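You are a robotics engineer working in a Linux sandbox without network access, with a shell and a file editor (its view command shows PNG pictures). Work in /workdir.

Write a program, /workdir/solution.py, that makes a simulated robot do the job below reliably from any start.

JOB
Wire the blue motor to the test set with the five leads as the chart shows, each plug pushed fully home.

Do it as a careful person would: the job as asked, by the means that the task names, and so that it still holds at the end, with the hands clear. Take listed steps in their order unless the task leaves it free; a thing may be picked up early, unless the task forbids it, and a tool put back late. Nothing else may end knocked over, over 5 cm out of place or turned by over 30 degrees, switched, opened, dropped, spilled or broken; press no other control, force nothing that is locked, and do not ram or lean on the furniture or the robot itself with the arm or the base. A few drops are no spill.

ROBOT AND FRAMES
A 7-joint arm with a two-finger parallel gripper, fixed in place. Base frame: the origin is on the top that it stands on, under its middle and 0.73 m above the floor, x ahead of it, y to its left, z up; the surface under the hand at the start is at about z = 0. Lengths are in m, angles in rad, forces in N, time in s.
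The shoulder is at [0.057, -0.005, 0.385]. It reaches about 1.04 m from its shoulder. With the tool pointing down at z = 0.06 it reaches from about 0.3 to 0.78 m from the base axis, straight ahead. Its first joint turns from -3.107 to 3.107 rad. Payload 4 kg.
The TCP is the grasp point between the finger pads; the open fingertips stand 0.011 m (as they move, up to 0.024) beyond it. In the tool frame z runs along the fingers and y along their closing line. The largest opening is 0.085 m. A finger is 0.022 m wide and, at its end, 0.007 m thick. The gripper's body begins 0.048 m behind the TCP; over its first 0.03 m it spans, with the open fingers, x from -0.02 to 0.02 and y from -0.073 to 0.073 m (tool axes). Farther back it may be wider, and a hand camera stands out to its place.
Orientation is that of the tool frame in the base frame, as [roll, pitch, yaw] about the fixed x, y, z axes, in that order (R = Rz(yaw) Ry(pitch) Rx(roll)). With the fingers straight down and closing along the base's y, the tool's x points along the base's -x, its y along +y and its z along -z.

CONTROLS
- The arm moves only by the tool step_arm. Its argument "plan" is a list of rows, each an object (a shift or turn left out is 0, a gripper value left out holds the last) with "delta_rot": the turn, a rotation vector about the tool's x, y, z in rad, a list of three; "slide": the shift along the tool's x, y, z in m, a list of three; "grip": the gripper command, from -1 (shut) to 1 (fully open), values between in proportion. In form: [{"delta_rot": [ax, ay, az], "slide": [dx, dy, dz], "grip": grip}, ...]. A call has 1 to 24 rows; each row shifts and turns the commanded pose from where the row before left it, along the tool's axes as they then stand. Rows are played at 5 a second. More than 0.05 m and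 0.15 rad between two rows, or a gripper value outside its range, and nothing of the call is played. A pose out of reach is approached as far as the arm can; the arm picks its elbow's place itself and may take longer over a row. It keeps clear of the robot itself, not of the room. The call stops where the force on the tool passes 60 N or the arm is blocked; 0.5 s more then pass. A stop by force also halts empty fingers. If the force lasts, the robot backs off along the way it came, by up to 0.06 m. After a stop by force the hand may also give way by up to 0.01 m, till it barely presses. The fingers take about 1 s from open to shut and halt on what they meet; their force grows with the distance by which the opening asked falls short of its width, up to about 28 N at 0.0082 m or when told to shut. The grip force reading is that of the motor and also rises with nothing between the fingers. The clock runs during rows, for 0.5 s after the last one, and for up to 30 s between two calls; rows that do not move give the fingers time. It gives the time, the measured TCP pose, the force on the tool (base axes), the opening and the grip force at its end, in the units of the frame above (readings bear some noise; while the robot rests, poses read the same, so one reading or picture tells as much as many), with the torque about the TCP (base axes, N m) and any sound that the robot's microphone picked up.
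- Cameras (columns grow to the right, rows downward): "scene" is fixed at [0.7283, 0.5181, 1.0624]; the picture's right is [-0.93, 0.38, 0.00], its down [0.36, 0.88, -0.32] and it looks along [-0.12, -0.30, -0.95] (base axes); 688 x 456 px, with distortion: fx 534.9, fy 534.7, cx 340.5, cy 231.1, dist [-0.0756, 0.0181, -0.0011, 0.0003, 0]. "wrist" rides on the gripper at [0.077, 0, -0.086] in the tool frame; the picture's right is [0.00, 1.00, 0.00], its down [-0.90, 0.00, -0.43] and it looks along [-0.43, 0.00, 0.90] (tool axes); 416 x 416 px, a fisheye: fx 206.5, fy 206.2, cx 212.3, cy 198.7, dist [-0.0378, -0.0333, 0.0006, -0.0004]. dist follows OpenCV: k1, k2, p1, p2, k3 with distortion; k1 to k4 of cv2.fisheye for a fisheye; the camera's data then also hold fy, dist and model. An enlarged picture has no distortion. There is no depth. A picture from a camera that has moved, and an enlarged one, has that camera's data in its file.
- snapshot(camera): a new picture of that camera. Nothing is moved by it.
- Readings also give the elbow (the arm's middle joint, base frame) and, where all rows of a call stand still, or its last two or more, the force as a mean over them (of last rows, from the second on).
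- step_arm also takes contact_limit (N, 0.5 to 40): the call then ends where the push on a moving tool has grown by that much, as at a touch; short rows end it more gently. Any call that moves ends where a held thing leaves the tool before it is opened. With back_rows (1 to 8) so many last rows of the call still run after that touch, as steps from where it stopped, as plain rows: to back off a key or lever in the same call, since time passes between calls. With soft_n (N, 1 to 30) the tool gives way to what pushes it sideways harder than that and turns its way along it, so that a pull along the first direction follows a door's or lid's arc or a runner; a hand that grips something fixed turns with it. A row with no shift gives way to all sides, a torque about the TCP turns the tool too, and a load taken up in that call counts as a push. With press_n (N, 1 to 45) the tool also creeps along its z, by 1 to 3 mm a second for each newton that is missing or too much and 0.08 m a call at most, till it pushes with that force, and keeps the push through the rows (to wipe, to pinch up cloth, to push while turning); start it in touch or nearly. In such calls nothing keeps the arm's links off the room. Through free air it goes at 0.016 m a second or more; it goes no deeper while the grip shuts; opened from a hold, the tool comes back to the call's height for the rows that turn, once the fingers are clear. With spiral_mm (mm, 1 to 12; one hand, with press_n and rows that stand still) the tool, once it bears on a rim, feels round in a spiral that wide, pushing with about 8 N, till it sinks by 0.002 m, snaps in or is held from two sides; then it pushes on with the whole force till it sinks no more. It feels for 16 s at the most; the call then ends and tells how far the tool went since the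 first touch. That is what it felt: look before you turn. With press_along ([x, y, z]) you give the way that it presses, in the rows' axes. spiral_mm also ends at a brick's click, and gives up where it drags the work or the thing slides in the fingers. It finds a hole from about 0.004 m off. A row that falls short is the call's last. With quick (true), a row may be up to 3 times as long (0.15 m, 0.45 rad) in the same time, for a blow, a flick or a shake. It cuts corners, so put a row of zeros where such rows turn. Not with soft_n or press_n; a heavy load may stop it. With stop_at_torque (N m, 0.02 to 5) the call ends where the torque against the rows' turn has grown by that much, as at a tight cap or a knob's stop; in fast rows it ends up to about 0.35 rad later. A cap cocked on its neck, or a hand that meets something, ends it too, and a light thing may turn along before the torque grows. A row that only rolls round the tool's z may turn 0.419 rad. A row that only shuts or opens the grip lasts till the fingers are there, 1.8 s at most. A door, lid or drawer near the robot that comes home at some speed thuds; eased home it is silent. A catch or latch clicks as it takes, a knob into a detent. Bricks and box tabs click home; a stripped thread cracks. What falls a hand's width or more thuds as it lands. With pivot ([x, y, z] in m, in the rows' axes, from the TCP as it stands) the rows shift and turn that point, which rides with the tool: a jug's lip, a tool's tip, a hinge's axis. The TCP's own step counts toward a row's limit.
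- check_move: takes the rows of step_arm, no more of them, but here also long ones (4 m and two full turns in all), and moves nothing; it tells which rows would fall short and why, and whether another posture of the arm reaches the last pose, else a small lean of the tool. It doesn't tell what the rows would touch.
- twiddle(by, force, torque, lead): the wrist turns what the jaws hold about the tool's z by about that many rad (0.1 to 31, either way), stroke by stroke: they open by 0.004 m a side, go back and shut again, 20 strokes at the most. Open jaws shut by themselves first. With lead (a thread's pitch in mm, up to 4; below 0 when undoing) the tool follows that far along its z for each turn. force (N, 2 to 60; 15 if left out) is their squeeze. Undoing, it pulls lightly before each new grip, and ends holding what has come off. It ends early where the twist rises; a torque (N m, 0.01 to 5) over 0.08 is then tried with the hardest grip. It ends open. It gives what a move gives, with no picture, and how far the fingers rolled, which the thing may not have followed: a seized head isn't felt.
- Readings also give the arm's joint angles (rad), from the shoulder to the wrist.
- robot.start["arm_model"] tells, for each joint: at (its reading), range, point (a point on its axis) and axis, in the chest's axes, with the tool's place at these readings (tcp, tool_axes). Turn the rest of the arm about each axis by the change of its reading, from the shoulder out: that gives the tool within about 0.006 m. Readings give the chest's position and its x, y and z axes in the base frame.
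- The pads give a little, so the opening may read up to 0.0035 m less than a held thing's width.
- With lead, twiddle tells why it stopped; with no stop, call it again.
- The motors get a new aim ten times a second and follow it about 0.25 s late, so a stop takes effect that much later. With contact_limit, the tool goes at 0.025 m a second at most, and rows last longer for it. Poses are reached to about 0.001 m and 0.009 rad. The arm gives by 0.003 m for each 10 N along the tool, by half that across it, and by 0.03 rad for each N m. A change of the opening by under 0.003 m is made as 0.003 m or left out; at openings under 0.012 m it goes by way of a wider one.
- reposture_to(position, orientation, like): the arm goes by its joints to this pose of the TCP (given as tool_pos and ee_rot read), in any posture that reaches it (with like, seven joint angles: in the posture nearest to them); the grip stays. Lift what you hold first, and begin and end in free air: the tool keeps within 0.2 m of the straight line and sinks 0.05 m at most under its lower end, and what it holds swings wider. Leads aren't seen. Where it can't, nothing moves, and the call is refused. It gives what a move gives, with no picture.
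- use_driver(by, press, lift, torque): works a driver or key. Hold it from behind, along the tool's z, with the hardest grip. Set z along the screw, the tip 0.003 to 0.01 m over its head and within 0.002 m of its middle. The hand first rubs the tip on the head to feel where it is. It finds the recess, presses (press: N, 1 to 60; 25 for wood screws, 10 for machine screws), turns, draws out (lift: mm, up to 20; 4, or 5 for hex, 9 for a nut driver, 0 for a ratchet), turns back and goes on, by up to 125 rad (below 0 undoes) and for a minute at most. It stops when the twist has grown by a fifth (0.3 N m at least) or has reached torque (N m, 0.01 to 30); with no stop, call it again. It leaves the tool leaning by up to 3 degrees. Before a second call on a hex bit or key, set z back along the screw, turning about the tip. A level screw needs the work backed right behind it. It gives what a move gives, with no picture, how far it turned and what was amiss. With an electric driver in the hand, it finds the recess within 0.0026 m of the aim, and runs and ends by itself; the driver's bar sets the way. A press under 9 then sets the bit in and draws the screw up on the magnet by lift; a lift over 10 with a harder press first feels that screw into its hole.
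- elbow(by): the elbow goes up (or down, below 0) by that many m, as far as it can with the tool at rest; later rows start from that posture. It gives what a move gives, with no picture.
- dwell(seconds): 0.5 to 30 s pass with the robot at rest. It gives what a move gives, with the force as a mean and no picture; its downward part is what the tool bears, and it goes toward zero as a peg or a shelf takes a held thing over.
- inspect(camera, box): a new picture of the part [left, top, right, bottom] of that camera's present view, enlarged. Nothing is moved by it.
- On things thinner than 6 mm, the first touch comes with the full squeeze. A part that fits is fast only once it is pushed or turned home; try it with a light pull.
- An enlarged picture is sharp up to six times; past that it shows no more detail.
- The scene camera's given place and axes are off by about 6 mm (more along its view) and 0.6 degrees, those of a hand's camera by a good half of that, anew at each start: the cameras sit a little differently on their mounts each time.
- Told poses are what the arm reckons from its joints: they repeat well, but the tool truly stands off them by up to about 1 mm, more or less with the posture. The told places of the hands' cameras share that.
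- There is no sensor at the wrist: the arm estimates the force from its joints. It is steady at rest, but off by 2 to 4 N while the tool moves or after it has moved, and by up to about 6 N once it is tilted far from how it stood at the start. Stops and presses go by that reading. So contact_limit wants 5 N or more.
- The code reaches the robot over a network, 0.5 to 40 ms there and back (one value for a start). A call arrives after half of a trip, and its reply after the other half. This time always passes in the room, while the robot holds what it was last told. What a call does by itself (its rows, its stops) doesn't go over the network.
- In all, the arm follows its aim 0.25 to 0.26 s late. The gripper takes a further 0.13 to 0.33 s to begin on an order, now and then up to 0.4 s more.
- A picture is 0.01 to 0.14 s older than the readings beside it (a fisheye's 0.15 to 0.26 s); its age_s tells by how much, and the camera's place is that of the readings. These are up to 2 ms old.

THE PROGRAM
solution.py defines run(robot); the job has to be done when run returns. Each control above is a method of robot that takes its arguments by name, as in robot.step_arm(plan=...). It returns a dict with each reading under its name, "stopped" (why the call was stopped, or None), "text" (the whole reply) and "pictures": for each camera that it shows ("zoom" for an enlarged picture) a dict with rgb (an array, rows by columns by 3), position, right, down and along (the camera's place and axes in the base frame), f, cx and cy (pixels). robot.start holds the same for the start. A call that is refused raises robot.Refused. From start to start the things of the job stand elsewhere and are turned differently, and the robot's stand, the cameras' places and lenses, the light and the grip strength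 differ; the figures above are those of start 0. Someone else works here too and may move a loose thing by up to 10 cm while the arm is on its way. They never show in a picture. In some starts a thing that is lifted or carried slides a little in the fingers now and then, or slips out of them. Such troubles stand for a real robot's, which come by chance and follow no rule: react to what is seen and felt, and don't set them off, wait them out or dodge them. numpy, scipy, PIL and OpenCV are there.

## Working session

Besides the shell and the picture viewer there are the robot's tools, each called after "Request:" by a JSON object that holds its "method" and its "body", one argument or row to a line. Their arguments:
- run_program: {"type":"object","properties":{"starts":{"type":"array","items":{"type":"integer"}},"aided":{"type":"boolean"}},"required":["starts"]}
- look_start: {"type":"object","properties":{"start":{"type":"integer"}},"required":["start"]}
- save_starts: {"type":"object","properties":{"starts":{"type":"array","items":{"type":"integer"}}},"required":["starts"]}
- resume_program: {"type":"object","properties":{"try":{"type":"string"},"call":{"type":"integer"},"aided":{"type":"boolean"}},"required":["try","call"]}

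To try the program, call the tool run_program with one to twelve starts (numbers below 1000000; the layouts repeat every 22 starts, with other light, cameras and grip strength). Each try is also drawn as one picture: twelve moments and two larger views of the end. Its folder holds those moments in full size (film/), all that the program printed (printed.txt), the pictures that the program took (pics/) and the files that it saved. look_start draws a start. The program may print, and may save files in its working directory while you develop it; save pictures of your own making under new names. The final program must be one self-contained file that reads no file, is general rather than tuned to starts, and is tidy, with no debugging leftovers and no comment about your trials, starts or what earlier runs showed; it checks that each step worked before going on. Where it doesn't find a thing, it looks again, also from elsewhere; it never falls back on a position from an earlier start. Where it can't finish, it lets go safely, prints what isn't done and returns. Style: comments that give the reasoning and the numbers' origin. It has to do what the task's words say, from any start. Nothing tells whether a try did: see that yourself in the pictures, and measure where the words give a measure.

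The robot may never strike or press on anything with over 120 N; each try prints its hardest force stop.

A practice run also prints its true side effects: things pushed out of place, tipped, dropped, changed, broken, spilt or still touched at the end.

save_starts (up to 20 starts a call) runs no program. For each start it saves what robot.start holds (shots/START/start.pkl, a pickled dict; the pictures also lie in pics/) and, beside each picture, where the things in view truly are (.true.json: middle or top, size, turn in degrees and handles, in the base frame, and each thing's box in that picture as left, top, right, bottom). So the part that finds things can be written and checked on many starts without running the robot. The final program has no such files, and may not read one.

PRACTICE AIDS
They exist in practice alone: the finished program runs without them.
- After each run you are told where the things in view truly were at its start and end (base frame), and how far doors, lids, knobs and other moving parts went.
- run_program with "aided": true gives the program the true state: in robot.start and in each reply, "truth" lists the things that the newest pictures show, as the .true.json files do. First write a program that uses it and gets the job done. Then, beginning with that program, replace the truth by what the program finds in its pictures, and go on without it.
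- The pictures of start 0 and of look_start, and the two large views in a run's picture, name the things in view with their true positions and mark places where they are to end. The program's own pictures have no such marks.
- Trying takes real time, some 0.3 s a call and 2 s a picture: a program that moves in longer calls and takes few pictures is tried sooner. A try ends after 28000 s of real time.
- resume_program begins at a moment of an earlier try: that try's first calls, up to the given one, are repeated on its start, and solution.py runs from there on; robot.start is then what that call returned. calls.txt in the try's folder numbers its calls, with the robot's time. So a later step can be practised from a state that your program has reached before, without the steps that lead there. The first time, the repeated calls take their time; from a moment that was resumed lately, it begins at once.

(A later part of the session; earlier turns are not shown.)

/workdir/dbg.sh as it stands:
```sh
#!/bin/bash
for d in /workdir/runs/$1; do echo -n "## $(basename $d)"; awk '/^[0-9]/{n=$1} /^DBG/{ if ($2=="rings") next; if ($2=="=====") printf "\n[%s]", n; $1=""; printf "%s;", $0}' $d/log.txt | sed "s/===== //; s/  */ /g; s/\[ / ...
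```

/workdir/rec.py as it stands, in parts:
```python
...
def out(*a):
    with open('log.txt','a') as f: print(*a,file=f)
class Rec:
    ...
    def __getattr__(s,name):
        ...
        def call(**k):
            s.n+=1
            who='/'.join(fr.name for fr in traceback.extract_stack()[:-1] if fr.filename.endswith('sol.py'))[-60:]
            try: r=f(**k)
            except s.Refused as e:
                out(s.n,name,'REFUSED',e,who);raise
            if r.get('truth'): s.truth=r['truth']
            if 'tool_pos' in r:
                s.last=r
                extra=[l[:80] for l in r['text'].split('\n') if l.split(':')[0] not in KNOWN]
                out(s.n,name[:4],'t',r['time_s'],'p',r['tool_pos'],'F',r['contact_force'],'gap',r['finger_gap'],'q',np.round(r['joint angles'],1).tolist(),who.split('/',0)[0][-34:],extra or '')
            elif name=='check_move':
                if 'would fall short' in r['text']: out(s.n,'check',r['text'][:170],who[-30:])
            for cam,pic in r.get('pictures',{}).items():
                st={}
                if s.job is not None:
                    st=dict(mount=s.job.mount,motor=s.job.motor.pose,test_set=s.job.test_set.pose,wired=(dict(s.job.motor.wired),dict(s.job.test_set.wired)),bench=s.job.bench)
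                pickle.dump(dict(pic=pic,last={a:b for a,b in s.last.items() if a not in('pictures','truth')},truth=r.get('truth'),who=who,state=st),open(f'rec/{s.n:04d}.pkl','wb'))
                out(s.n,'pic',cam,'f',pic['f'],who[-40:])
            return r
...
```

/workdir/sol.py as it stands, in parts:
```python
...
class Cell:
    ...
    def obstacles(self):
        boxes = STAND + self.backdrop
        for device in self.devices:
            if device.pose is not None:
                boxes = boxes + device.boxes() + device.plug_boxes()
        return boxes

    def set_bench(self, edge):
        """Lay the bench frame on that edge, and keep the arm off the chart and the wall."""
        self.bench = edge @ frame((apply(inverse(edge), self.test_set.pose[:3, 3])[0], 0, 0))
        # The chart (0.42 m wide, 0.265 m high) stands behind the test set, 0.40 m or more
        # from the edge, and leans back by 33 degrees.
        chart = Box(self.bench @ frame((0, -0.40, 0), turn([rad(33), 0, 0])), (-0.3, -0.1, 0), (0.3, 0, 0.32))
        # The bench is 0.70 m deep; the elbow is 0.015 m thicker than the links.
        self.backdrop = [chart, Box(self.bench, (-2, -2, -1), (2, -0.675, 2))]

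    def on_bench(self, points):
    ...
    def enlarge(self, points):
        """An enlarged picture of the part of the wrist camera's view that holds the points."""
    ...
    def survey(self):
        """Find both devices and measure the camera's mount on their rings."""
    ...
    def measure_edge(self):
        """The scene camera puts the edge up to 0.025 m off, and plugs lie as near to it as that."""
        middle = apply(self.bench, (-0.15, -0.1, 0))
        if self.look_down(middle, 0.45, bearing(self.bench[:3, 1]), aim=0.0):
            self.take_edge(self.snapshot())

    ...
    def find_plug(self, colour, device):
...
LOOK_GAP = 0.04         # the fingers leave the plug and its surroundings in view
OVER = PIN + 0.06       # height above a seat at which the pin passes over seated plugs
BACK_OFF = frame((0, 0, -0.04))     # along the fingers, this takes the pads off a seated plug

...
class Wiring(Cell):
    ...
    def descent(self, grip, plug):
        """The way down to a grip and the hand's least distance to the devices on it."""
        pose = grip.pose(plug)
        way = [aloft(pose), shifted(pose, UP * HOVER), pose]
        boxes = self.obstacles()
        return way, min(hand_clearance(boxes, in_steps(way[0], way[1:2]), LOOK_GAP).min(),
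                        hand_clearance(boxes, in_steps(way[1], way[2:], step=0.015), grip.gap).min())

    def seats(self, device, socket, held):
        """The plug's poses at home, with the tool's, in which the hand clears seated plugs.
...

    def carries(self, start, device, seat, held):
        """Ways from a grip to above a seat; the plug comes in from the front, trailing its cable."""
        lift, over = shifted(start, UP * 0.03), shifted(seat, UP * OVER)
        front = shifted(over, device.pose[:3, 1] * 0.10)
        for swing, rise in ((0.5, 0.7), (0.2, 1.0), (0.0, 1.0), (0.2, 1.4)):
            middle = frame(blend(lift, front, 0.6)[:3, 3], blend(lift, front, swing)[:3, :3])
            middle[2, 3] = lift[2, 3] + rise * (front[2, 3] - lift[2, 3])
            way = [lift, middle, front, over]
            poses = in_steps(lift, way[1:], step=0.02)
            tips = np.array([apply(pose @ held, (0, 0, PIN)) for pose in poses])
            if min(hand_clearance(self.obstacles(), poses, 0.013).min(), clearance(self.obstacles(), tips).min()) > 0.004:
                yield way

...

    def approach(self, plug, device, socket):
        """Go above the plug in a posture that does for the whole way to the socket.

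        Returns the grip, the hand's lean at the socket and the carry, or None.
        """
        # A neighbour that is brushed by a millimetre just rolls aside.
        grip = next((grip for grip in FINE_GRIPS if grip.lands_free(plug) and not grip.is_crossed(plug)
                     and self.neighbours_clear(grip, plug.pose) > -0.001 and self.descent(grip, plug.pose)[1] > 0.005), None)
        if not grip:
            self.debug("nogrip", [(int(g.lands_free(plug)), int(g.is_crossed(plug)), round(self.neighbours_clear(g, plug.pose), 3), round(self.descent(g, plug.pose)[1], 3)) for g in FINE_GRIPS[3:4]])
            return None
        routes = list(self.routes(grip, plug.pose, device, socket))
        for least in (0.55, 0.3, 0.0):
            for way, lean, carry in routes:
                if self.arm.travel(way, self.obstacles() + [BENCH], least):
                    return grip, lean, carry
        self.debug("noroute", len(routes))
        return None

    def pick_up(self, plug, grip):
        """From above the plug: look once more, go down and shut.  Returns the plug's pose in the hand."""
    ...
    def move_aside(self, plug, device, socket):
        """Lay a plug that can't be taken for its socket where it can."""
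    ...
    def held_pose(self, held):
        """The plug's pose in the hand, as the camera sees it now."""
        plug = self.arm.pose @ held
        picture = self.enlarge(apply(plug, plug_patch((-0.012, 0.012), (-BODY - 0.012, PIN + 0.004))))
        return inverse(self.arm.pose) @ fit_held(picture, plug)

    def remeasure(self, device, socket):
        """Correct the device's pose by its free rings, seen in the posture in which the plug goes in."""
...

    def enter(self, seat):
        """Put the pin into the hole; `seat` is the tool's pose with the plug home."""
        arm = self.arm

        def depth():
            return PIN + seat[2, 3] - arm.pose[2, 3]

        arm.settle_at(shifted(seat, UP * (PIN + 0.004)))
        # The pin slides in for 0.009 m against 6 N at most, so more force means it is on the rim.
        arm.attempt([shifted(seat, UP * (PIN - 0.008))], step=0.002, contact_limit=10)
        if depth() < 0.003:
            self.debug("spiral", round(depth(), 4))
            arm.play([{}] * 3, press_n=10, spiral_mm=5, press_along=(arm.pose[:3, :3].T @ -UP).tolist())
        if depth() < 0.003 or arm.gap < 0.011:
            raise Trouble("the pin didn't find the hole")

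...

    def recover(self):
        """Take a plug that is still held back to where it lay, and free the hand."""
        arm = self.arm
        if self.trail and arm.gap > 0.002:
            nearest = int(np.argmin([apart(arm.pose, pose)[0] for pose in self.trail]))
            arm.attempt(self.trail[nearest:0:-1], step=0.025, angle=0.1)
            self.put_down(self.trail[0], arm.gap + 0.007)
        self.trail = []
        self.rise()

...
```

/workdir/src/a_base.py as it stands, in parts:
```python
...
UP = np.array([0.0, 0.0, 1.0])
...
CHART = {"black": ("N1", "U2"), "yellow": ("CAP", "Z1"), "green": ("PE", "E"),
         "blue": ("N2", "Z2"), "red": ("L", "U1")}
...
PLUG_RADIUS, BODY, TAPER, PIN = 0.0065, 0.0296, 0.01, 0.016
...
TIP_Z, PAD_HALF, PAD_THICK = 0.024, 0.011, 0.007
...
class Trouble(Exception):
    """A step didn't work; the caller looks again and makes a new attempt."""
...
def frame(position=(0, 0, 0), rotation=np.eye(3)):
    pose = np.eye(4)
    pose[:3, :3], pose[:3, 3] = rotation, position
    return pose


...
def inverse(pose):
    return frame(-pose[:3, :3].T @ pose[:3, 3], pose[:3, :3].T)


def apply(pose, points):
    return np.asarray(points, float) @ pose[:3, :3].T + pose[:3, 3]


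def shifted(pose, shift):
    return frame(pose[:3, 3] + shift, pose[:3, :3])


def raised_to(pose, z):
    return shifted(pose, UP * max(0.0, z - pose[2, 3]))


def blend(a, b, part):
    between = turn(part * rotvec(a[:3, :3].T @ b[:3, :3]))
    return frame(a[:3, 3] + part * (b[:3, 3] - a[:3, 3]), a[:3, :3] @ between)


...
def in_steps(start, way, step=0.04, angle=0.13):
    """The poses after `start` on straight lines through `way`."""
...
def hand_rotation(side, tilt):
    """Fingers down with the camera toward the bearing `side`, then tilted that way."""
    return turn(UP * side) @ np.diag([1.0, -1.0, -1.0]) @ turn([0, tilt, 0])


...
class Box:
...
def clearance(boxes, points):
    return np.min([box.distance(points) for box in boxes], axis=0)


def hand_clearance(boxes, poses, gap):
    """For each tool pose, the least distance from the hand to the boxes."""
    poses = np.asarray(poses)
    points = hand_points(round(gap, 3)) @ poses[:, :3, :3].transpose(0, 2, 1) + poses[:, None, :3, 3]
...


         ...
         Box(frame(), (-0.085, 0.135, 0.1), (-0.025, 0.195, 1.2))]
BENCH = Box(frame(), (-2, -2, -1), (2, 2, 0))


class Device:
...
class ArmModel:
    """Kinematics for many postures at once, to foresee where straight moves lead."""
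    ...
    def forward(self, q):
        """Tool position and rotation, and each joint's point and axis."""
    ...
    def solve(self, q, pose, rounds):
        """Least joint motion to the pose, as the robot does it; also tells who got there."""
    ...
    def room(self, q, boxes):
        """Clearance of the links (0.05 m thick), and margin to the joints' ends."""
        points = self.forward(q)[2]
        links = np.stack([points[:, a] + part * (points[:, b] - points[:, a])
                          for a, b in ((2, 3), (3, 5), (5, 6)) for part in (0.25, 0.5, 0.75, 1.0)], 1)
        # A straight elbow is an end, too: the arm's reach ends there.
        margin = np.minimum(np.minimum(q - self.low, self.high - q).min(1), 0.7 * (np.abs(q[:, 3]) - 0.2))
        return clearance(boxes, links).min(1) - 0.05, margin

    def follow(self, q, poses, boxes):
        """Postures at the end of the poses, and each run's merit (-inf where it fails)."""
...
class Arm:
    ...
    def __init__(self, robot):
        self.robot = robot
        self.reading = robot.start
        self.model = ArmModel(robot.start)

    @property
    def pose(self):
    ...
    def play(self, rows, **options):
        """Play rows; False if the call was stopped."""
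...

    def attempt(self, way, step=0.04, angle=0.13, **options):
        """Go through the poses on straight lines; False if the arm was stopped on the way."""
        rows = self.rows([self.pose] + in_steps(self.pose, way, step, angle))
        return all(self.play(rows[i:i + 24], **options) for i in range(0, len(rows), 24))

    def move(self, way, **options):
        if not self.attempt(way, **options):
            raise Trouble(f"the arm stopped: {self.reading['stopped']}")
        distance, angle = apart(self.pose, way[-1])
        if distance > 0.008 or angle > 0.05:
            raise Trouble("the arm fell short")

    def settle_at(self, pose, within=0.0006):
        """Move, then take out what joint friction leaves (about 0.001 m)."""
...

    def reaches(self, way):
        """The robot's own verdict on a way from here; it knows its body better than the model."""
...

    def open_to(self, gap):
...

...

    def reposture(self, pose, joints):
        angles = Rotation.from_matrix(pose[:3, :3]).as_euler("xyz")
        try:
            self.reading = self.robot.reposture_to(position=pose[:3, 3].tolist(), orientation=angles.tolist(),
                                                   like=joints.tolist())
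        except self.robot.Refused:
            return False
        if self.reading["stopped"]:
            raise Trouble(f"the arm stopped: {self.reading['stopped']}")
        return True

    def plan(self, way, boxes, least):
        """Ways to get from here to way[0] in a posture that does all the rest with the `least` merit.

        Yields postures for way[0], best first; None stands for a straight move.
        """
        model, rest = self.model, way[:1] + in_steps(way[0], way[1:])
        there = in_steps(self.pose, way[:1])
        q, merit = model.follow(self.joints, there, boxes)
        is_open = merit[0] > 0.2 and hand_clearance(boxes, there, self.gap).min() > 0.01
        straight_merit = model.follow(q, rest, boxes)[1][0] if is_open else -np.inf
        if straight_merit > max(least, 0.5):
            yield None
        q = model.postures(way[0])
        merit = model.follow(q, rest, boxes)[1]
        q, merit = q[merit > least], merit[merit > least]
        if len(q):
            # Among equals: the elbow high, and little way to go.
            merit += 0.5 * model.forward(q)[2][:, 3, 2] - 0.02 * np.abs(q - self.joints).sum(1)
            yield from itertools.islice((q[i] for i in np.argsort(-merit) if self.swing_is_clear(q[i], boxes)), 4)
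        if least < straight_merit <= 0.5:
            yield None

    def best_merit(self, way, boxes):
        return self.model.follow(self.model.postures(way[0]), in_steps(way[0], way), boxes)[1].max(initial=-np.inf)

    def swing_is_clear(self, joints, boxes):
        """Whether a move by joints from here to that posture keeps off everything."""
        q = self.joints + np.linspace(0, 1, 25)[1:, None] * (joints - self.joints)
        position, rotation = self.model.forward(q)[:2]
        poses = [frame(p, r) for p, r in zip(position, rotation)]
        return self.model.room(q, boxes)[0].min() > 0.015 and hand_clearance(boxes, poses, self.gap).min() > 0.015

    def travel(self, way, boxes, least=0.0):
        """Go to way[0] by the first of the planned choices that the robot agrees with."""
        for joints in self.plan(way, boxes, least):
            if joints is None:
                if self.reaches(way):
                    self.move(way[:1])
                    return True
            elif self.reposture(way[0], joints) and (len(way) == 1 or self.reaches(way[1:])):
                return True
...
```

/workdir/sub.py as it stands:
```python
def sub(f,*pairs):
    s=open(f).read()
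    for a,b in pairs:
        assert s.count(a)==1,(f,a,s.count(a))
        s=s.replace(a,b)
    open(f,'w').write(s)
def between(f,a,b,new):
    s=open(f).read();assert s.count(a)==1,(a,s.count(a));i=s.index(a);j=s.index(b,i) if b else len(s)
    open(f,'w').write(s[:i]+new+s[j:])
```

```bash
cd /workdir && cat > t.py <<'E'
from sub import *
A='src/a_base.py'
sub(A,('''        links = np.stack([points[:, a] + part * (points[:, b] - points[:, a])
                          for a, b in ((2, 3), (3, 5), (5, 6)) for part in (0.25, 0.5, 0.75, 1.0)], 1)
''','''        # Upper arm, forearm and the first half of the wrist; the rest counts as hand.
        links = np.stack([points[:, a] + part * length * (points[:, b] - points[:, a])
                          for a, b, length in ((2, 3, 1), (3, 5, 1), (5, 6, 0.5)) for part in (0.25, 0.5, 0.75, 1)], 1)
'''),
('''        self.model = ArmModel(robot.start)
''','''        self.model = ArmModel(robot.start)
        self.wall = None
'''))
between(A,'    def attempt(self, way','    def move(self, way','''    def wall_room(self, poses):
        """The links' least distance from the wall, from here through the poses."""
        if self.wall is None:
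            return np.inf
        postures = [self.joints]
        for pose in poses:
            postures.append(self.model.solve(postures[-1], pose, 3)[0])
        return self.model.room(np.vstack(postures[1:]), [self.wall])[0].min()

    def attempt(self, way, step=0.04, angle=0.13, **options):
        """Go through the poses on straight lines; False if the arm was stopped on the way."""
        poses = in_steps(self.pose, way, step, angle)
        rows = self.rows([self.pose] + poses)
        while rows:
            # The arm picks its elbow's place itself.  Near the wall it goes 0.2 m at a time,
            # over which the model is good to 0.03 m, and the elbow is raised off the wall.
            count = 24 if self.wall_room(poses[:24]) > 0.1 else min(24, round(0.2 / step))
            if self.wall_room(poses[:count]) < 0.0:
                self.reading = self.robot.elbow(by=0.15)
                if self.wall_room(poses[:count]) < min(-0.02, self.wall_room([self.pose]) - 0.002):
                    return False
            if not self.play(rows[:count], **options):
                return False
            rows, poses = rows[count:], poses[count:]
        return True

''')
sub(A,('''            raise Trouble(f"the arm stopped: {self.reading['stopped']}")
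        distance, angle''','''            raise Trouble(f"the arm stopped: {self.reading['stopped'] or 'its elbow is at the wall'}")
        distance, angle'''))
between(A,'    def reposture(self','    def plan(self','''    def swing(self, path):
        """Go by joints through the postures, in stages too short for the robot to take another way."""
        here = self.joints[0]
        for joints, following in zip(path, [*path[1:], np.inf]):
            if np.abs(following - here).max() > 0.9:
                here = joints
                position, rotation = (part[0] for part in self.model.forward(joints[None])[:2])
                try:
                    self.reading = self.robot.reposture_to(
                        position=position.tolist(), orientation=Rotation.from_matrix(rotation).as_euler("xyz").tolist(),
                        like=joints.tolist())
                except self.robot.Refused:
                    return False
                if self.reading["stopped"]:
                    raise Trouble(f"the arm stopped: {self.reading['stopped']}")
        return True

    def swing_path(self, goal, boxes):
        """Postures from here to the goal that keep off everything, or None."""
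        parts = np.linspace(0, 1, 25)[1:, None]
        for lift in (0.0, 0.3, 0.6):        # of the shoulder, half way
            path = self.joints + parts * (goal - self.joints) - lift * np.sin(np.pi * parts) * np.eye(7)[1]
            poses = [frame(*pose) for pose in zip(*self.model.forward(path)[:2])]
            if (self.model.room(path, boxes)[0].min() > 0.01
                    and hand_clearance(boxes + [CABLE_ZONE], poses, self.gap).min() > 0.012):
                return path
        return None

''')
between(A,'    def plan(self',None,'''    def plan(self, way, boxes, least):
        """Ways to get from here to way[0] in a posture that does all the rest with the `least` merit.

        Yields postures for way[0], best first; None stands for a straight move.
        """
        model, rest = self.model, way[:1] + in_steps(way[0], way[1:])
        there = in_steps(self.pose, way[:1])
        q, merit = model.follow(self.joints, there, boxes)
        is_open = merit[0] > 0.2 and hand_clearance(boxes, there, self.gap).min() > 0.01
        straight_merit = model.follow(q, rest, boxes)[1][0] if is_open else -np.inf
        if straight_merit > max(least, 0.6):
            yield None
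        q = model.postures(way[0])
        merit = model.follow(q, rest, boxes)[1]
        q, merit = q[merit > least], merit[merit > least]
        if len(q):
            # Among equals: the elbow high, and little way to go.
            merit += 0.5 * model.forward(q)[2][:, 3, 2] - 0.02 * np.abs(q - self.joints).sum(1)
            yield from q[np.argsort(-merit)[:12]]
        if least < straight_merit <= 0.6:
            yield None

    def best_merit(self, way, boxes):
        return self.model.follow(self.model.postures(way[0]), in_steps(way[0], way), boxes)[1].max(initial=-np.inf)

    def travel(self, way, boxes, least=0.0):
        """Go to way[0] by the first of the planned choices that the robot agrees with."""
        start, refusals = self.joints, 0
        for joints in self.plan(way, boxes, least):
            if joints is not None:
                path = self.swing_path(joints, boxes) if refusals < 3 else None
                if path is None:
                    continue
                refusals += 1
                if not self.swing(path):
                    continue
            elif not np.array_equal(start, self.joints):    # the straight move was planned from there
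                continue
            if self.reaches(way):
                self.move(way[:1])
                return True
        return False
''')
sub(A,('''BENCH = Box(frame(), (-2, -2, -1), (2, 2, 0))
''','''BENCH = Box(frame(), (-2, -2, -1), (2, 2, 0))
CABLE_ZONE = Box(frame(), (-2, -2, -1), (2, 2, 0.215))     # seated cables arch up to here
'''))
D='src/d_job.py'
sub(D,('''        # The bench is 0.70 m deep; the elbow is 0.015 m thicker than the links.
        self.backdrop = [chart, Box(self.bench, (-2, -2, -1), (2, -0.675, 2))]
''','''        # The bench is 0.70 m deep.  The elbow is 0.02 m thicker than the links, and strays by 0.04 m.
        self.arm.wall = Box(self.bench, (-2, -2, -1), (2, -0.64, 2))
        self.backdrop = [chart, self.arm.wall]
'''))
E='src/e_job.py'
sub(E,('''OVER = PIN + 0.06       # height above a seat at which the pin passes over seated plugs
''','''HIGH = PIN + 0.095      # height above a seat at which the pin passes over the arches of seated cables
OVER = PIN + 0.06       # height above a seat from which the rings are measured
'''))
between(E,'    def carries(self','    def approach(self','''    def sweep(self, device, seat):
        """Poses with the pin just clear of the panel, from behind the socket to before it.

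        Seated cables arch over their neighbours, and would get pinched under a plug that
        came straight down.  Coming from behind, the plug pushes them away to the front.
        """
        poses = [shifted(seat, UP * (PIN + 0.002) + device.pose[:3, 1] * v) for v in (-0.025, -0.018, -0.01, 0, 0.009)]
        free = np.minimum(*(hand_clearance(self.obstacles(), [shifted(pose, UP * z) for pose in poses], 0.013)
                            for z in (0.0, OVER - PIN)))
        return [pose for pose, room in zip(poses, free) if room > 0.003] or poses[3:4]

    def carries(self, start, device, seat, held):
        """Ways from a grip to above a seat; the plug comes in from the front, trailing its cable."""
        lift, behind = shifted(start, UP * 0.03), self.sweep(device, seat)[0]
        front = shifted(seat, UP * HIGH + device.pose[:3, 1] * 0.09)
        for swing, rise in ((0.5, 0.6), (0.2, 0.85), (0.0, 0.85), (0.2, 1.2)):
            middle = frame(blend(lift, front, 0.6)[:3, 3], blend(lift, front, swing)[:3, :3])
            middle[2, 3] = lift[2, 3] + rise * (front[2, 3] - lift[2, 3])
            way = [lift, middle, front, raised_to(behind, front[2, 3]), raised_to(behind, seat[2, 3] + OVER)]
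            poses = in_steps(lift, way[1:], step=0.02)
            tips = np.array([apply(pose @ held, (0, 0, PIN)) for pose in poses])
            if min(hand_clearance(self.obstacles(), poses, 0.013).min(), clearance(self.obstacles(), tips).min()) > 0.003:
                yield way

    def routes(self, grip, plug, device, socket):
        """Whole ways from above a plug to its socket, each with the hand's lean and the carry."""
        down = self.descent(grip, plug)[0]
        held = inverse(down[-1]) @ plug
        for lean, seat in self.seats(device, socket, held):
            for carry in itertools.islice(self.carries(down[-1], device, seat, held), 2):
                yield down + carry + [self.sweep(device, seat)[0], seat, seat @ BACK_OFF], lean, carry

''')
between(E,'    def enter(self','    def recover(self','''    def enter(self, device, seat):
        """Put the pin into the hole; `seat` is the tool's pose with the plug home."""
        arm = self.arm

        def depth():
            return PIN + seat[2, 3] - arm.pose[2, 3]

        sweep = self.sweep(device, seat)
        arm.move([shifted(sweep[0], UP * 0.008)], step=0.015)
        arm.attempt([sweep[0], sweep[-1]], step=0.005, contact_limit=8)
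        arm.settle_at(shifted(seat, UP * (PIN + 0.003)))
        # The pin slides in for 0.009 m against 6 N at most, so more force means it is on the rim.
        arm.attempt([shifted(seat, UP * (PIN - 0.008))], step=0.002, contact_limit=10)
        if depth() < 0.002:
            self.debug("spiral", round(depth(), 4))
            arm.play([{}] * 3, press_n=10, spiral_mm=5, press_along=(arm.pose[:3, :3].T @ -UP).tolist())
        if depth() < 0.002 or arm.gap < 0.011:
            raise Trouble("the pin didn't find the hole")

    def push(self, goal):
        """Push down, past the goal if need be; returns how far above it the tool was stopped, and if it snapped."""
        arm = self.arm
        # The catch takes about 18 N, and the outstretched arm gives by up to 0.015 m under 30 N.
        arm.attempt([shifted(arm.pose, UP * (goal[2, 3] - 0.02 - arm.pose[2, 3]))], step=0.002, contact_limit=28)
        return arm.pose[2, 3] - goal[2, 3], "snap" in arm.reading["text"]

    def press_shoulder(self, home, seat):
        """Push the plug by its shoulder, where the pads' lowest corners can't slide as they do on its sides."""
        arm = self.arm
        goal = frame(apply(home, (0, 0, -BODY)) - seat[:3, :3] @ (PAD_HALF, 0, TIP_Z), seat[:3, :3])
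        arm.open_to(0.022)
        arm.move([raised_to(arm.pose, goal[2, 3] + 0.01)], step=0.01)
        arm.settle_at(shifted(goal, UP * 0.01))
        arm.open_to(0.009)      # wider than the taper, narrower than the body
        arm.attempt([shifted(goal, -UP * 0.001)], step=0.002, contact_limit=7)
        self.debug("touch", goal, arm.pose)
        arm.open_to(0)
        self.debug("gap", arm.gap)
        result = self.push(goal)
        self.debug("shoulder", result[1], arm.gap, goal, arm.pose)
        return result

    def wire(self, colour, device, socket):
        arm = self.arm
        plug = self.find_plug(colour, device)
        plan = self.approach(plug, device, socket)
        if not plan:
            self.move_aside(plug, device, socket)
            return
        grip, lean, carry = plan
        meant = self.pick_up(plug, grip)
        if not 0.011 < arm.gap < 0.015:
            raise Trouble("the fingers didn't get the plug alone")
        self.carry(carry)
        arm.rest()
        self.remeasure(device, socket)
        held = self.held_pose(meant)
        self.debug("over", meant, held)
        home = device.socket(socket) @ frame(rotation=hand_rotation(lean, 0))
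        seat = home @ inverse(held)
        self.enter(device, seat)
        short, snapped = self.push(seat)
        self.debug("push", snapped, round(short * 1000, 1))
        self.press_shoulder(home, seat)
        arm.open_to(0.022)
        self.trail = []
        device.wired[socket] = colour
        arm.attempt([arm.pose @ BACK_OFF], step=0.02)
        arm.rest()
        self.enlarge(apply(device.socket(socket), [(-0.02, -0.02, 0), (0.02, 0.02, 0.05)]))

''')
E
python t.py && ./build.sh && python -c "import sol" && cat > exp.py <<'E'
from sol import *
from rec import *
np.set_printoptions(precision=4,suppress=True,linewidth=200)
class W(Wiring):
    def debug(s,tag,*a):
        a=list(a)
        if len(a)>1 and getattr(a[-1],'shape',0)==(4,4):
            if tag=='over': d=(inverse(a[-2])@a[-1])[:3,3]
            else: d=a[-1][:3,3]-a[-2][:3,3]
            a[-2:]=[np.round(d*1000,1)]
        if a and isinstance(a[0],dict): a[0]=[round(float(v),3) for v in a[0].values()]
        out('DBG',tag,*a)
def run(robot):
    rb=Rec(robot);c=W(rb);rb.job=c
    import sol
    for k in ('green','blue','red'): pass
    try:
        c.survey();c.measure_edge()
        for colour in ('black','yellow'):
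            for device,socket in zip(c.devices,CHART[colour][::-1]):
                for _ in range(3):
                    if socket not in device.wired:
                        c.debug("=====",colour,device.name)
                        try: c.wire(colour,device,socket)
                        except Trouble as t: c.debug("TROUBLE",t);c.recover()
    finally: out('DBG ===== END',len(c.motor.wired)+len(c.test_set.wired),'real',round(time.time()-rb.t0))
E
python - <<'E'
from sub import *
sub('rec.py',("""                out(s.n,name[:4],""","""                if name=='reposture_to': extra.append('like '+str(np.round(np.subtract(r['joint angles'],k['like']),2).tolist()))
                extra=[e for e in extra if not e.startswith(('hardest press','stops so far','mean force'))]
                out(s.n,name[:4],"""))
E
```

```text
(no output)
```

Request:
{"method": "run_program", "body": {
  "starts": [22,23,26,28],
  "aided": true
}}

```text
start 22: the program crashed; ended at 44 s after 34 calls; force stops 0; side effects: none; picture: runs/016_start22/film.png
truly, at the start (base frame, m): red test lead middle [0.563, 0.268, 0.002]; red plug middle [0.873, 0.281, 0.006], turned 30.0 degrees; red plug middle [0.254, 0.255, 0.006], turned 52.0 degrees; black test lead middle [0.631, 0.202, 0.003]; black plug middle [0.939, 0.188, 0.006], turned 84.0 degrees; black plug middle [0.326, 0.225, 0.006], turned -75.0 degrees; yellow test lead middle [0.492, 0.32, 0.002]; yellow plug middle [0.801, 0.315, 0.006], turned 62.0 degrees; yellow plug middle [0.182, 0.325, 0.006], turned 51.0 degrees; blue test lead middle [0.461, 0.215, 0.002]; blue plug middle [0.765, 0.227, 0.006], turned 109.0 degrees; blue plug middle [0.155, 0.202, 0.006], turned 93.0 degrees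; green test lead middle [0.488, 0.289, 0.002]; green plug middle [0.796, 0.298, 0.006], turned 91.0 degrees; green plug middle [0.179, 0.295, 0.006], turned 80.0 degrees; blue motor middle [0.384, 0.061, 0.069], turned 164.0 degrees
truly, at the end (base frame, m): red test lead middle [0.563, 0.268, 0.002]; red plug middle [0.873, 0.281, 0.006], turned 30.0 degrees; red plug middle [0.254, 0.255, 0.006], turned 52.0 degrees; black test lead middle [0.631, 0.202, 0.003]; black plug middle [0.939, 0.188, 0.006], turned 84.0 degrees; black plug middle [0.326, 0.225, 0.006], turned -75.0 degrees; yellow test lead middle [0.492, 0.32, 0.002]; yellow plug middle [0.801, 0.315, 0.006], turned 62.0 degrees; yellow plug middle [0.182, 0.325, 0.006], turned 51.0 degrees; blue test lead middle [0.461, 0.215, 0.002]; blue plug middle [0.765, 0.227, 0.006], turned 109.0 degrees; blue plug middle [0.155, 0.202, 0.006], turned 93.0 degrees; green test lead middle [0.488, 0.289, 0.002]; green plug middle [0.796, 0.298, 0.006], turned 91.0 degrees; green plug middle [0.179, 0.295, 0.006], turned 80.0 degrees; blue motor middle [0.384, 0.061, 0.069], turned 164.0 degrees
Traceback (most recent call last):
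  File "/workdir/exp.py", line 18, in run
    c.survey();c.measure_edge()
    ~~~~~~~~^^
  File "/workdir/sol.py", line 1027, in survey
    if not self.go_to(view_pose(middle, 0.21, side + rad(swing), rad(tilt), rad(10)) for swing in (0, 30, -30)):
           ~~~~~~~~~~^^^^^^^^^^^^^^^^^^^^^^^^^^^^^^^^^^^^^^^^^^^^^^^^^^^^^^^^^^^^^^^^^^^^^^^^^^^^^^^^^^^^^^^^^^
  File "/workdir/sol.py", line 969, in go_to
    if self.arm.travel(way, boxes):
       ~~~~~~~~~~~~~~~^^^^^^^^^^^^
  File "/workdir/sol.py", line 464, in travel
    self.move(way[:1])
    ~~~~~~~~~^^^^^^^^^
  File "/workdir/sol.py", line 375, in move
    raise Trouble(f"the arm stopped: {self.reading['stopped'] or 'its elbow is at the wall'}")
sol.Trouble: the arm stopped: stopped in row 17: the arm was blocked (upper arm on something outside); the commanded pose is now the measured one

start 23: the program ran to its end; ended at 352 s after 256 calls; force stops 0; side effects: none; picture: runs/016_start23/film.png
truly, at the start (base frame, m): red test lead middle [0.685, -0.085, 0.002]; red plug middle [0.914, -0.293, 0.006], turned 7.0 degrees; red plug middle [0.456, 0.123, 0.006], turned -3.0 degrees; black test lead middle [0.599, -0.115, 0.002]; black plug middle [0.812, -0.339, 0.006], turned 15.0 degrees; black plug middle [0.385, 0.109, 0.006], turned 24.0 degrees; yellow test lead middle [0.672, -0.003, 0.002]; yellow plug middle [0.894, -0.217, 0.006], turned 19.0 degrees; yellow plug middle [0.448, 0.212, 0.006], turned 14.0 degrees; blue test lead middle [0.544, -0.002, 0.002]; blue plug middle [0.758, -0.226, 0.006], turned 12.0 degrees; blue plug middle [0.329, 0.221, 0.006], turned 30.0 degrees; green test lead middle [0.592, 0.03, 0.002]; green plug middle [0.817, -0.183, 0.006], turned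 33.0 degrees; green plug middle [0.367, 0.242, 0.006], turned 35.0 degrees; blue motor middle [0.403, -0.075, 0.069], turned 155.0 degrees
truly, at the end (base frame, m): red test lead middle [0.685, -0.085, 0.002]; red plug middle [0.914, -0.293, 0.006], turned 2.0 degrees; red plug middle [0.456, 0.123, 0.006], turned 0.0 degrees; black test lead middle [0.551, -0.076, 0.07]; black plug middle [0.74, -0.258, 0.006], turned 39.0 degrees; black plug middle [0.394, -0.05, 0.149], turned -115.0 degrees; yellow test lead middle [0.578, -0.086, 0.111]; yellow plug middle [0.615, -0.24, 0.081], turned 41.0 degrees; yellow plug middle [0.428, -0.066, 0.149], turned -114.0 degrees; blue test lead middle [0.544, -0.002, 0.002]; blue plug middle [0.758, -0.226, 0.006], turned 13.0 degrees; blue plug middle [0.329, 0.221, 0.006], turned 28.0 degrees; green test lead middle [0.592, 0.03, 0.002]; green plug middle [0.817, -0.183, 0.006], turned 34.0 degrees; green plug middle [0.367, 0.242, 0.006], turned 34.0 degrees; motor test set middle [0.587, -0.265, 0.035], turned 132.0 degrees

start 26: the program ran to its end; ended at 447 s after 335 calls; force stops 0; side effects: none; picture: runs/016_start26/film.png
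truly, at the start (base frame, m): red test lead middle [0.573, 0.286, 0.003]; red plug middle [0.88, 0.258, 0.006], turned 64.0 degrees; red plug middle [0.275, 0.353, 0.006], turned 73.0 degrees; black test lead middle [0.586, 0.328, 0.002]; black plug middle [0.885, 0.363, 0.006], turned 78.0 degrees; black plug middle [0.286, 0.292, 0.006], turned -33.0 degrees; yellow test lead middle [0.487, 0.433, 0.002]; yellow plug middle [0.796, 0.429, 0.006], turned 62.0 degrees; yellow plug middle [0.177, 0.437, 0.006], turned 57.0 degrees; blue test lead middle [0.494, 0.321, 0.005]; blue plug middle [0.797, 0.315, 0.006], turned -100.0 degrees; blue plug middle [0.19, 0.339, 0.006], turned 77.0 degrees; green test lead middle [0.49, 0.402, 0.002]; green plug middle [0.8, 0.4, 0.006], turned 76.0 degrees; green plug middle [0.181, 0.402, 0.006], turned 78.0 degrees; blue motor middle [0.381, 0.143, 0.069], turned -163.0 degrees
truly, at the end (base frame, m): red test lead middle [0.58, 0.276, 0.006]; red plug middle [0.887, 0.264, 0.007], turned -97.0 degrees; red plug middle [0.291, 0.354, 0.006], turned 58.0 degrees; black test lead middle [0.509, 0.229, 0.091]; black plug middle [0.695, 0.204, 0.081], turned 82.0 degrees; black plug middle [0.358, 0.155, 0.149], turned -73.0 degrees; yellow test lead middle [0.512, 0.274, 0.114]; yellow plug middle [0.656, 0.209, 0.081], turned 84.0 degrees; yellow plug middle [0.394, 0.167, 0.149], turned -71.0 degrees; blue test lead middle [0.502, 0.285, 0.007]; blue plug middle [0.802, 0.312, 0.006], turned -76.0 degrees; blue plug middle [0.205, 0.338, 0.006], turned 74.0 degrees; green test lead middle [0.49, 0.401, 0.002]; green plug middle [0.8, 0.4, 0.006], turned 66.0 degrees; green plug middle [0.181, 0.402, 0.006], turned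 71.0 degrees; motor test set middle [0.651, 0.171, 0.035], turned 174.0 degrees

start 28: the program crashed; ended at 52 s after 38 calls; force stops 0; side effects: none; picture: runs/016_start28/film.png
truly, at the start (base frame, m): red test lead middle [0.563, 0.249, 0.008]; red plug middle [0.871, 0.229, 0.006], turned 90.0 degrees; red plug middle [0.255, 0.264, 0.006], turned -87.0 degrees; black test lead middle [0.627, 0.254, 0.005]; black plug middle [0.935, 0.282, 0.006], turned 90.0 degrees; black plug middle [0.322, 0.199, 0.007], turned -81.0 degrees; yellow test lead middle [0.557, 0.323, 0.002]; yellow plug middle [0.866, 0.308, 0.006], turned 61.0 degrees; yellow plug middle [0.248, 0.337, 0.006], turned 47.0 degrees; blue test lead middle [0.465, 0.235, 0.002]; blue plug middle [0.772, 0.222, 0.006], turned 104.0 degrees; blue plug middle [0.158, 0.247, 0.006], turned 88.0 degrees; green test lead middle [0.433, 0.294, 0.002]; green plug middle [0.742, 0.295, 0.006], turned 78.0 degrees; green plug middle [0.123, 0.292, 0.006], turned 79.0 degrees; blue motor middle [0.365, 0.095, 0.069], turned 174.0 degrees
truly, at the end (base frame, m): red test lead middle [0.563, 0.249, 0.008]; red plug middle [0.871, 0.229, 0.006], turned 90.0 degrees; red plug middle [0.255, 0.264, 0.006], turned -87.0 degrees; black test lead middle [0.627, 0.254, 0.005]; black plug middle [0.935, 0.282, 0.006], turned 90.0 degrees; black plug middle [0.322, 0.199, 0.007], turned -81.0 degrees; yellow test lead middle [0.557, 0.323, 0.002]; yellow plug middle [0.866, 0.308, 0.006], turned 61.0 degrees; yellow plug middle [0.248, 0.337, 0.006], turned 47.0 degrees; blue test lead middle [0.465, 0.235, 0.002]; blue plug middle [0.772, 0.222, 0.006], turned 104.0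 degrees; blue plug middle [0.158, 0.247, 0.006], turned 88.0 degrees; green test lead middle [0.433, 0.294, 0.002]; green plug middle [0.742, 0.295, 0.006], turned 78.0 degrees; green plug middle [0.123, 0.292, 0.006], turned 79.0 degrees; blue motor middle [0.365, 0.095, 0.069], turned 174.0 degrees
Traceback (most recent call last):
  File "/workdir/exp.py", line 18, in run
    c.survey();c.measure_edge()
    ~~~~~~~~^^
  File "/workdir/sol.py", line 1027, in survey
    if not self.go_to(view_pose(middle, 0.21, side + rad(swing), rad(tilt), rad(10)) for swing in (0, 30, -30)):
           ~~~~~~~~~~^^^^^^^^^^^^^^^^^^^^^^^^^^^^^^^^^^^^^^^^^^^^^^^^^^^^^^^^^^^^^^^^^^^^^^^^^^^^^^^^^^^^^^^^^^
  File "/workdir/sol.py", line 969, in go_to
    if self.arm.travel(way, boxes):
       ~~~~~~~~~~~~~~~^^^^^^^^^^^^
  File "/workdir/sol.py", line 464, in travel
    self.move(way[:1])
    ~~~~~~~~~^^^^^^^^^
  File "/workdir/sol.py", line 375, in move
    raise Trouble(f"the arm stopped: {self.reading['stopped'] or 'its elbow is at the wall'}")
sol.Trouble: the arm stopped: stopped in row 15: the arm was blocked (upper arm on something outside); the commanded pose is now the measured one
```

```bash
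cd /workdir && ./dbg.sh '016*' | cut -c1-300; for s in 22 28; do tail -5 runs/016_start$s/log.txt | cut -c1-220; done; grep -h "repo\|elbo" runs/016_start26/log.txt | cut -c1-20,60-220 | head -24
```

```text
## 016_start22
[34] END 0 real 36;

## 016_start23
[63] black motor; over [-.5 .2 .7]; push True .1; touch [.4 .8 2.7]; gap .0081; shoulder False .003 [.4 .3 7.9];
[113] black set; nogrip [(1,0,(.008),(-.021))]; !! there is no way to get at the black plug;
[122] black set; nogrip [(1,0,(.008),(-.02))]; !! there is no way to get at the black plug;
[128] black set; nogrip [(1,0,(.008),(-.02))]; !! there is no way to get at the black plug;
[134] yellow motor; over [.1 .3 .2]; push True -.3; touch [.6 -.6 1.6]; gap .0033; shoulder False .003 [.2 -2.2 6.1];
[179] yellow set; nogrip [(0,0,(-.002),(.088))]; rough [.007,.018,.698,.0,.0,.004] [[.14,-.04],[.18,-.12]];
[209] yellow set; over [.4 -.5 -.3]; push True .3; touch [.4 0. 2.3]; gap .0096; shoulder False .0063 [.9 -.7 6.6];
[256] END 3 real 343;

## 016_start26
[65] black motor; !! the arm stopped: stopped in row 5: the held thing left the tool;
[90] black motor; over [-.5 -0. .3]; push True -2.0; touch [-.7 .3 2.3]; gap .0093; shoulder False .0065 [.1 .2 5.9];
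[136] black set; over [.1 -.3 .4]; push True -.1; touch [.3 -.2 2.1]; gap .0093; shoulder False .0031 [1.1 -2.3 6.2];
[186] yellow motor; over [-.3 .2 .1]; push True -4.1; touch [-.1 -.3 2.3]; gap .0084; shoulder False .0031 [1.4 -1.2 7. ];
[240] yellow set; nogrip [(0,0,(.01),(.068))]; rough [.015,.018,.349,.0,.0,.004] [[.11,-.04],[.11,-.1]]; !! the arm stopped: stopped in row 5: the held thing left the tool;
[268] yellow set; nogrip [(0,0,(.009),(.074))]; rough [.015,.018,.349,.0,.0,.004] [[.11,-.05],[.11,-.11]];
[293] yellow set; over [-.6 -.2 -.5]; push True -4.8; touch [0. .2 1.8]; gap .0096; shoulder False .0071 [.5 -.1 5.8];
[335] END 4 real 485;

## 016_start28
[38] END 0 real 38;

30 dwel t 38.4 p [0.3415, 0.1024, 0.2408] F [-0.4, 0.2, -0.5] gap 0.0851 q [0.1, 0.3, -0.8, 2.3, 0.8, 0.8, -2.3] survey/go_to/rest 
31 pic zoom f 631.5 survey/read_rings/enlarge
32 step t 39.3 p [0.3413, 0.1016, 0.2757] F [-0.1, 0.7, -1.1] gap 0.0851 q [-0.0, 0.2, -0.8, 2.2, 0.7, 0.9, -2.1] survey/go_to/rise/attempt/play 
34 step t 44.4 p [0.3642, 0.0061, 0.2789] F [-1.4, -0.7, -0.2] gap 0.0851 q [-1.4, 0.7, -1.7, 2.3, 0.7, 0.8, 0.3] vey/go_to/travel/move/attempt/play ['the upper arm leant on something, up to 99 N', 'stopped in row 17: th
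DBG ===== END 0 real 36
34 dwel t 46.0 p [0.3179, 0.1265, 0.2349] F [-0.3, -0.7, 0.2] gap 0.0853 q [0.1, 0.4, -0.9, 2.4, 0.9, 0.8, -2.3] survey/go_to/rest 
35 pic zoom f 625.8 survey/read_rings/enlarge
36 step t 47.0 p [0.3176, 0.1266, 0.2769] F [-0.8, -0.1, -0.5] gap 0.0853 q [-0.0, 0.2, -1.0, 2.3, 0.7, 0.9, -2.1] survey/go_to/rise/attempt/play 
38 step t 51.7 p [0.3531, 0.0497, 0.2789] F [0.3, -1.6, 0.3] gap 0.0853 q [-1.2, 0.8, -1.8, 2.3, 0.9, 0.8, -0.1] vey/go_to/travel/move/attempt/play ['the upper arm leant on something, up to 100 N', 'stopped in row 15: th
DBG ===== END 0 real 38
1 repo t 7.1 p [0.56 gap 0.0853 q [0.5, 0.0, 0.6, 1.6, -0.3, 0.9, -1.7] survey/go_to/travel/swing ['like [-0.04, 0.0, -0.04, -0.0, 0.01, -0.0, -0.0]']
2 repo t 10.4 p [0.6 gap 0.0853 q [0.7, 0.3, 0.5, 1.6, -0.2, 0.8, -0.8] survey/go_to/travel/swing ['like [-0.01, 0.0, -0.02, -0.0, 0.01, 0.0, -0.01]']
3 repo t 12.3 p [0.58] gap 0.0853 q [0.8, 0.6, 0.4, 1.6, -0.1, 0.7, -0.5] survey/go_to/travel/swing ['like [-0.01, -0.0, -0.02, -0.0, 0.03, -0.0, -0.03]']
28 repo t 36.9 p [0. gap 0.0853 q [-0.1, 0.2, -0.0, 2.2, -0.6, 0.8, 0.1] survey/go_to/travel/swing ['like [0.0, 0.0, 0.01, 0.0, -0.01, 0.0, 0.01]']
29 repo t 40.0 p [0.1] gap 0.0853 q [-0.5, 0.1, -0.6, 2.4, -0.5, 0.5, 1.0] survey/go_to/travel/swing ['like [0.06, -0.01, 0.06, 0.0, -0.02, -0.0, 0.02]']
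30 repo t 41.2 p [0.6] gap 0.0853 q [-0.6, 0.0, -0.7, 2.4, -0.4, 0.5, 1.1] survey/go_to/travel/swing ['like [-0.01, -0.0, -0.01, 0.0, 0.0, -0.0, -0.0]']
37 repo t 47.9 p [0.] gap 0.0853 q [-0.3, 0.3, -0.3, 2.0, -0.3, 0.9, 2.0] survey/go_to/travel/swing ['like [-0.01, 0.0, -0.01, -0.0, 0.0, -0.0, -0.0]']
38 repo t 48.8 p [0.1] gap 0.0853 q [-0.3, 0.4, -0.3, 2.0, -0.3, 0.9, 2.1] survey/go_to/travel/swing ['like [-0.01, 0.0, -0.02, 0.0, 0.0, -0.0, -0.0]']
45 repo t 55.1 p [0.5] gap 0.0853 q [-0.1, 0.3, -0.2, 1.9, -0.2, 1.0, 1.3] survey/go_to/travel/swing ['like [0.01, -0.0, 0.02, -0.0, -0.01, 0.0, 0.01]']
46 repo t 58.1 p [0.] gap 0.0853 q [0.2, 0.2, -0.2, 1.9, -0.0, 1.1, 0.5] survey/go_to/travel/swing ['like [0.03, -0.0, 0.04, -0.0, -0.01, 0.0, 0.02]']
47 repo t 61.0 p [0.] gap 0.0853 q [0.4, 0.2, -0.1, 1.8, 0.1, 1.2, -0.3] survey/go_to/travel/swing ['like [0.04, -0.0, 0.04, -0.0, -0.01, 0.0, 0.01]']
48 repo t 64.0 p [0.8] gap 0.0853 q [0.6, 0.3, -0.1, 1.8, 0.3, 1.2, -1.0] survey/go_to/travel/swing ['like [0.01, -0.0, 0.01, 0.01, -0.0, -0.01, 0.0]']
49 repo t 66.9 p [0.2] gap 0.0853 q [0.8, 0.4, -0.1, 1.7, 0.4, 1.3, -1.8] survey/go_to/travel/swing ['like [0.01, -0.0, 0.01, 0.0, -0.01, -0.01, 0.01]']
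50 repo t 69.9 p [0.2] gap 0.0853 q [1.0, 0.6, -0.1, 1.7, 0.5, 1.4, -2.6] survey/go_to/travel/swing ['like [-0.01, 0.0, -0.01, 0.0, 0.0, 0.0, -0.0]']
74 repo t 99.0 p [0..8] gap 0.0853 q [0.3, 0.8, -1.1, 1.6, 1.3, 0.7, 1.0] wire/approach/travel/swing ['like [0.01, -0.02, 0.04, 0.0, -0.03, -0.03, 0.02]']
75 repo t 101.9 p [00.4] gap 0.0853 q [0.4, 0.6, -0.6, 1.6, 1.7, -0.1, 0.6] wire/approach/travel/swing ['like [0.02, -0.01, 0.03, 0.0, -0.04, -0.01, 0.03]']
76 repo t 104.9 p [0.6] gap 0.0853 q [0.5, 0.6, -0.1, 1.6, 2.1, -0.9, 0.1] wire/approach/travel/swing ['like [-0.0, -0.0, -0.01, 0.01, -0.0, 0.01, 0.01]']
77 repo t 107.8 p [03] gap 0.0853 q [0.7, 0.8, 0.3, 1.5, 2.5, -1.7, -0.3] wire/approach/travel/swing ['like [-0.01, 0.0, -0.02, -0.0, 0.01, 0.0, -0.0]']
97 repo t 131.9 p [03] gap 0.0 q [0.7, 0.8, 0.4, 1.5, 2.6, -1.7, -0.3] wire/approach/travel/swing ['like [-0.01, -0.0, -0.01, 0.0, 0.0, 0.01, -0.01]']
138 repo t 182.6 p [-1.5] gap 0.022 q [0.1, 0.8, 0.3, 1.2, 2.5, -1.3, 2.6] rlook/look_down/go_to/travel/swing ['like [-0.01, 0.0, -0.02, -0.01, 0.01, -0.0, -0.01]']
139 repo t 185.5 p [-1.3] gap 0.022 q [0.6, 1.2, 0.8, 0.3, 2.4, -1.6, 2.8] rlook/look_down/go_to/travel/swing ['like [-0.0, 0.0, 0.0, -0.0, -0.0, -0.0, 0.0]']
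146 repo t 192.6 p [-0.5] gap 0.022 q [0.6, 1.1, 0.7, 0.6, 1.9, -1.2, 2.0] wire/approach/travel/swing ['like [-0.01, 0.0, -0.02, -0.01, 0.03, 0.0, -0.02]']
147 repo t 195.6 p [.0] gap 0.022 q [0.6, 1.0, 0.5, 0.9, 1.3, -0.8, 1.2] wire/approach/travel/swing ['like [-0.01, -0.0, -0.03, -0.01, 0.02, 0.01, -0.0]']
148 repo t 198.5 p [.2] gap 0.022 q [0.6, 0.9, 0.3, 1.2, 0.7, -0.3, 0.4] wire/approach/travel/swing ['like [-0.02, -0.0, -0.04, -0.0, -0.02, 0.01, 0.05]']
```

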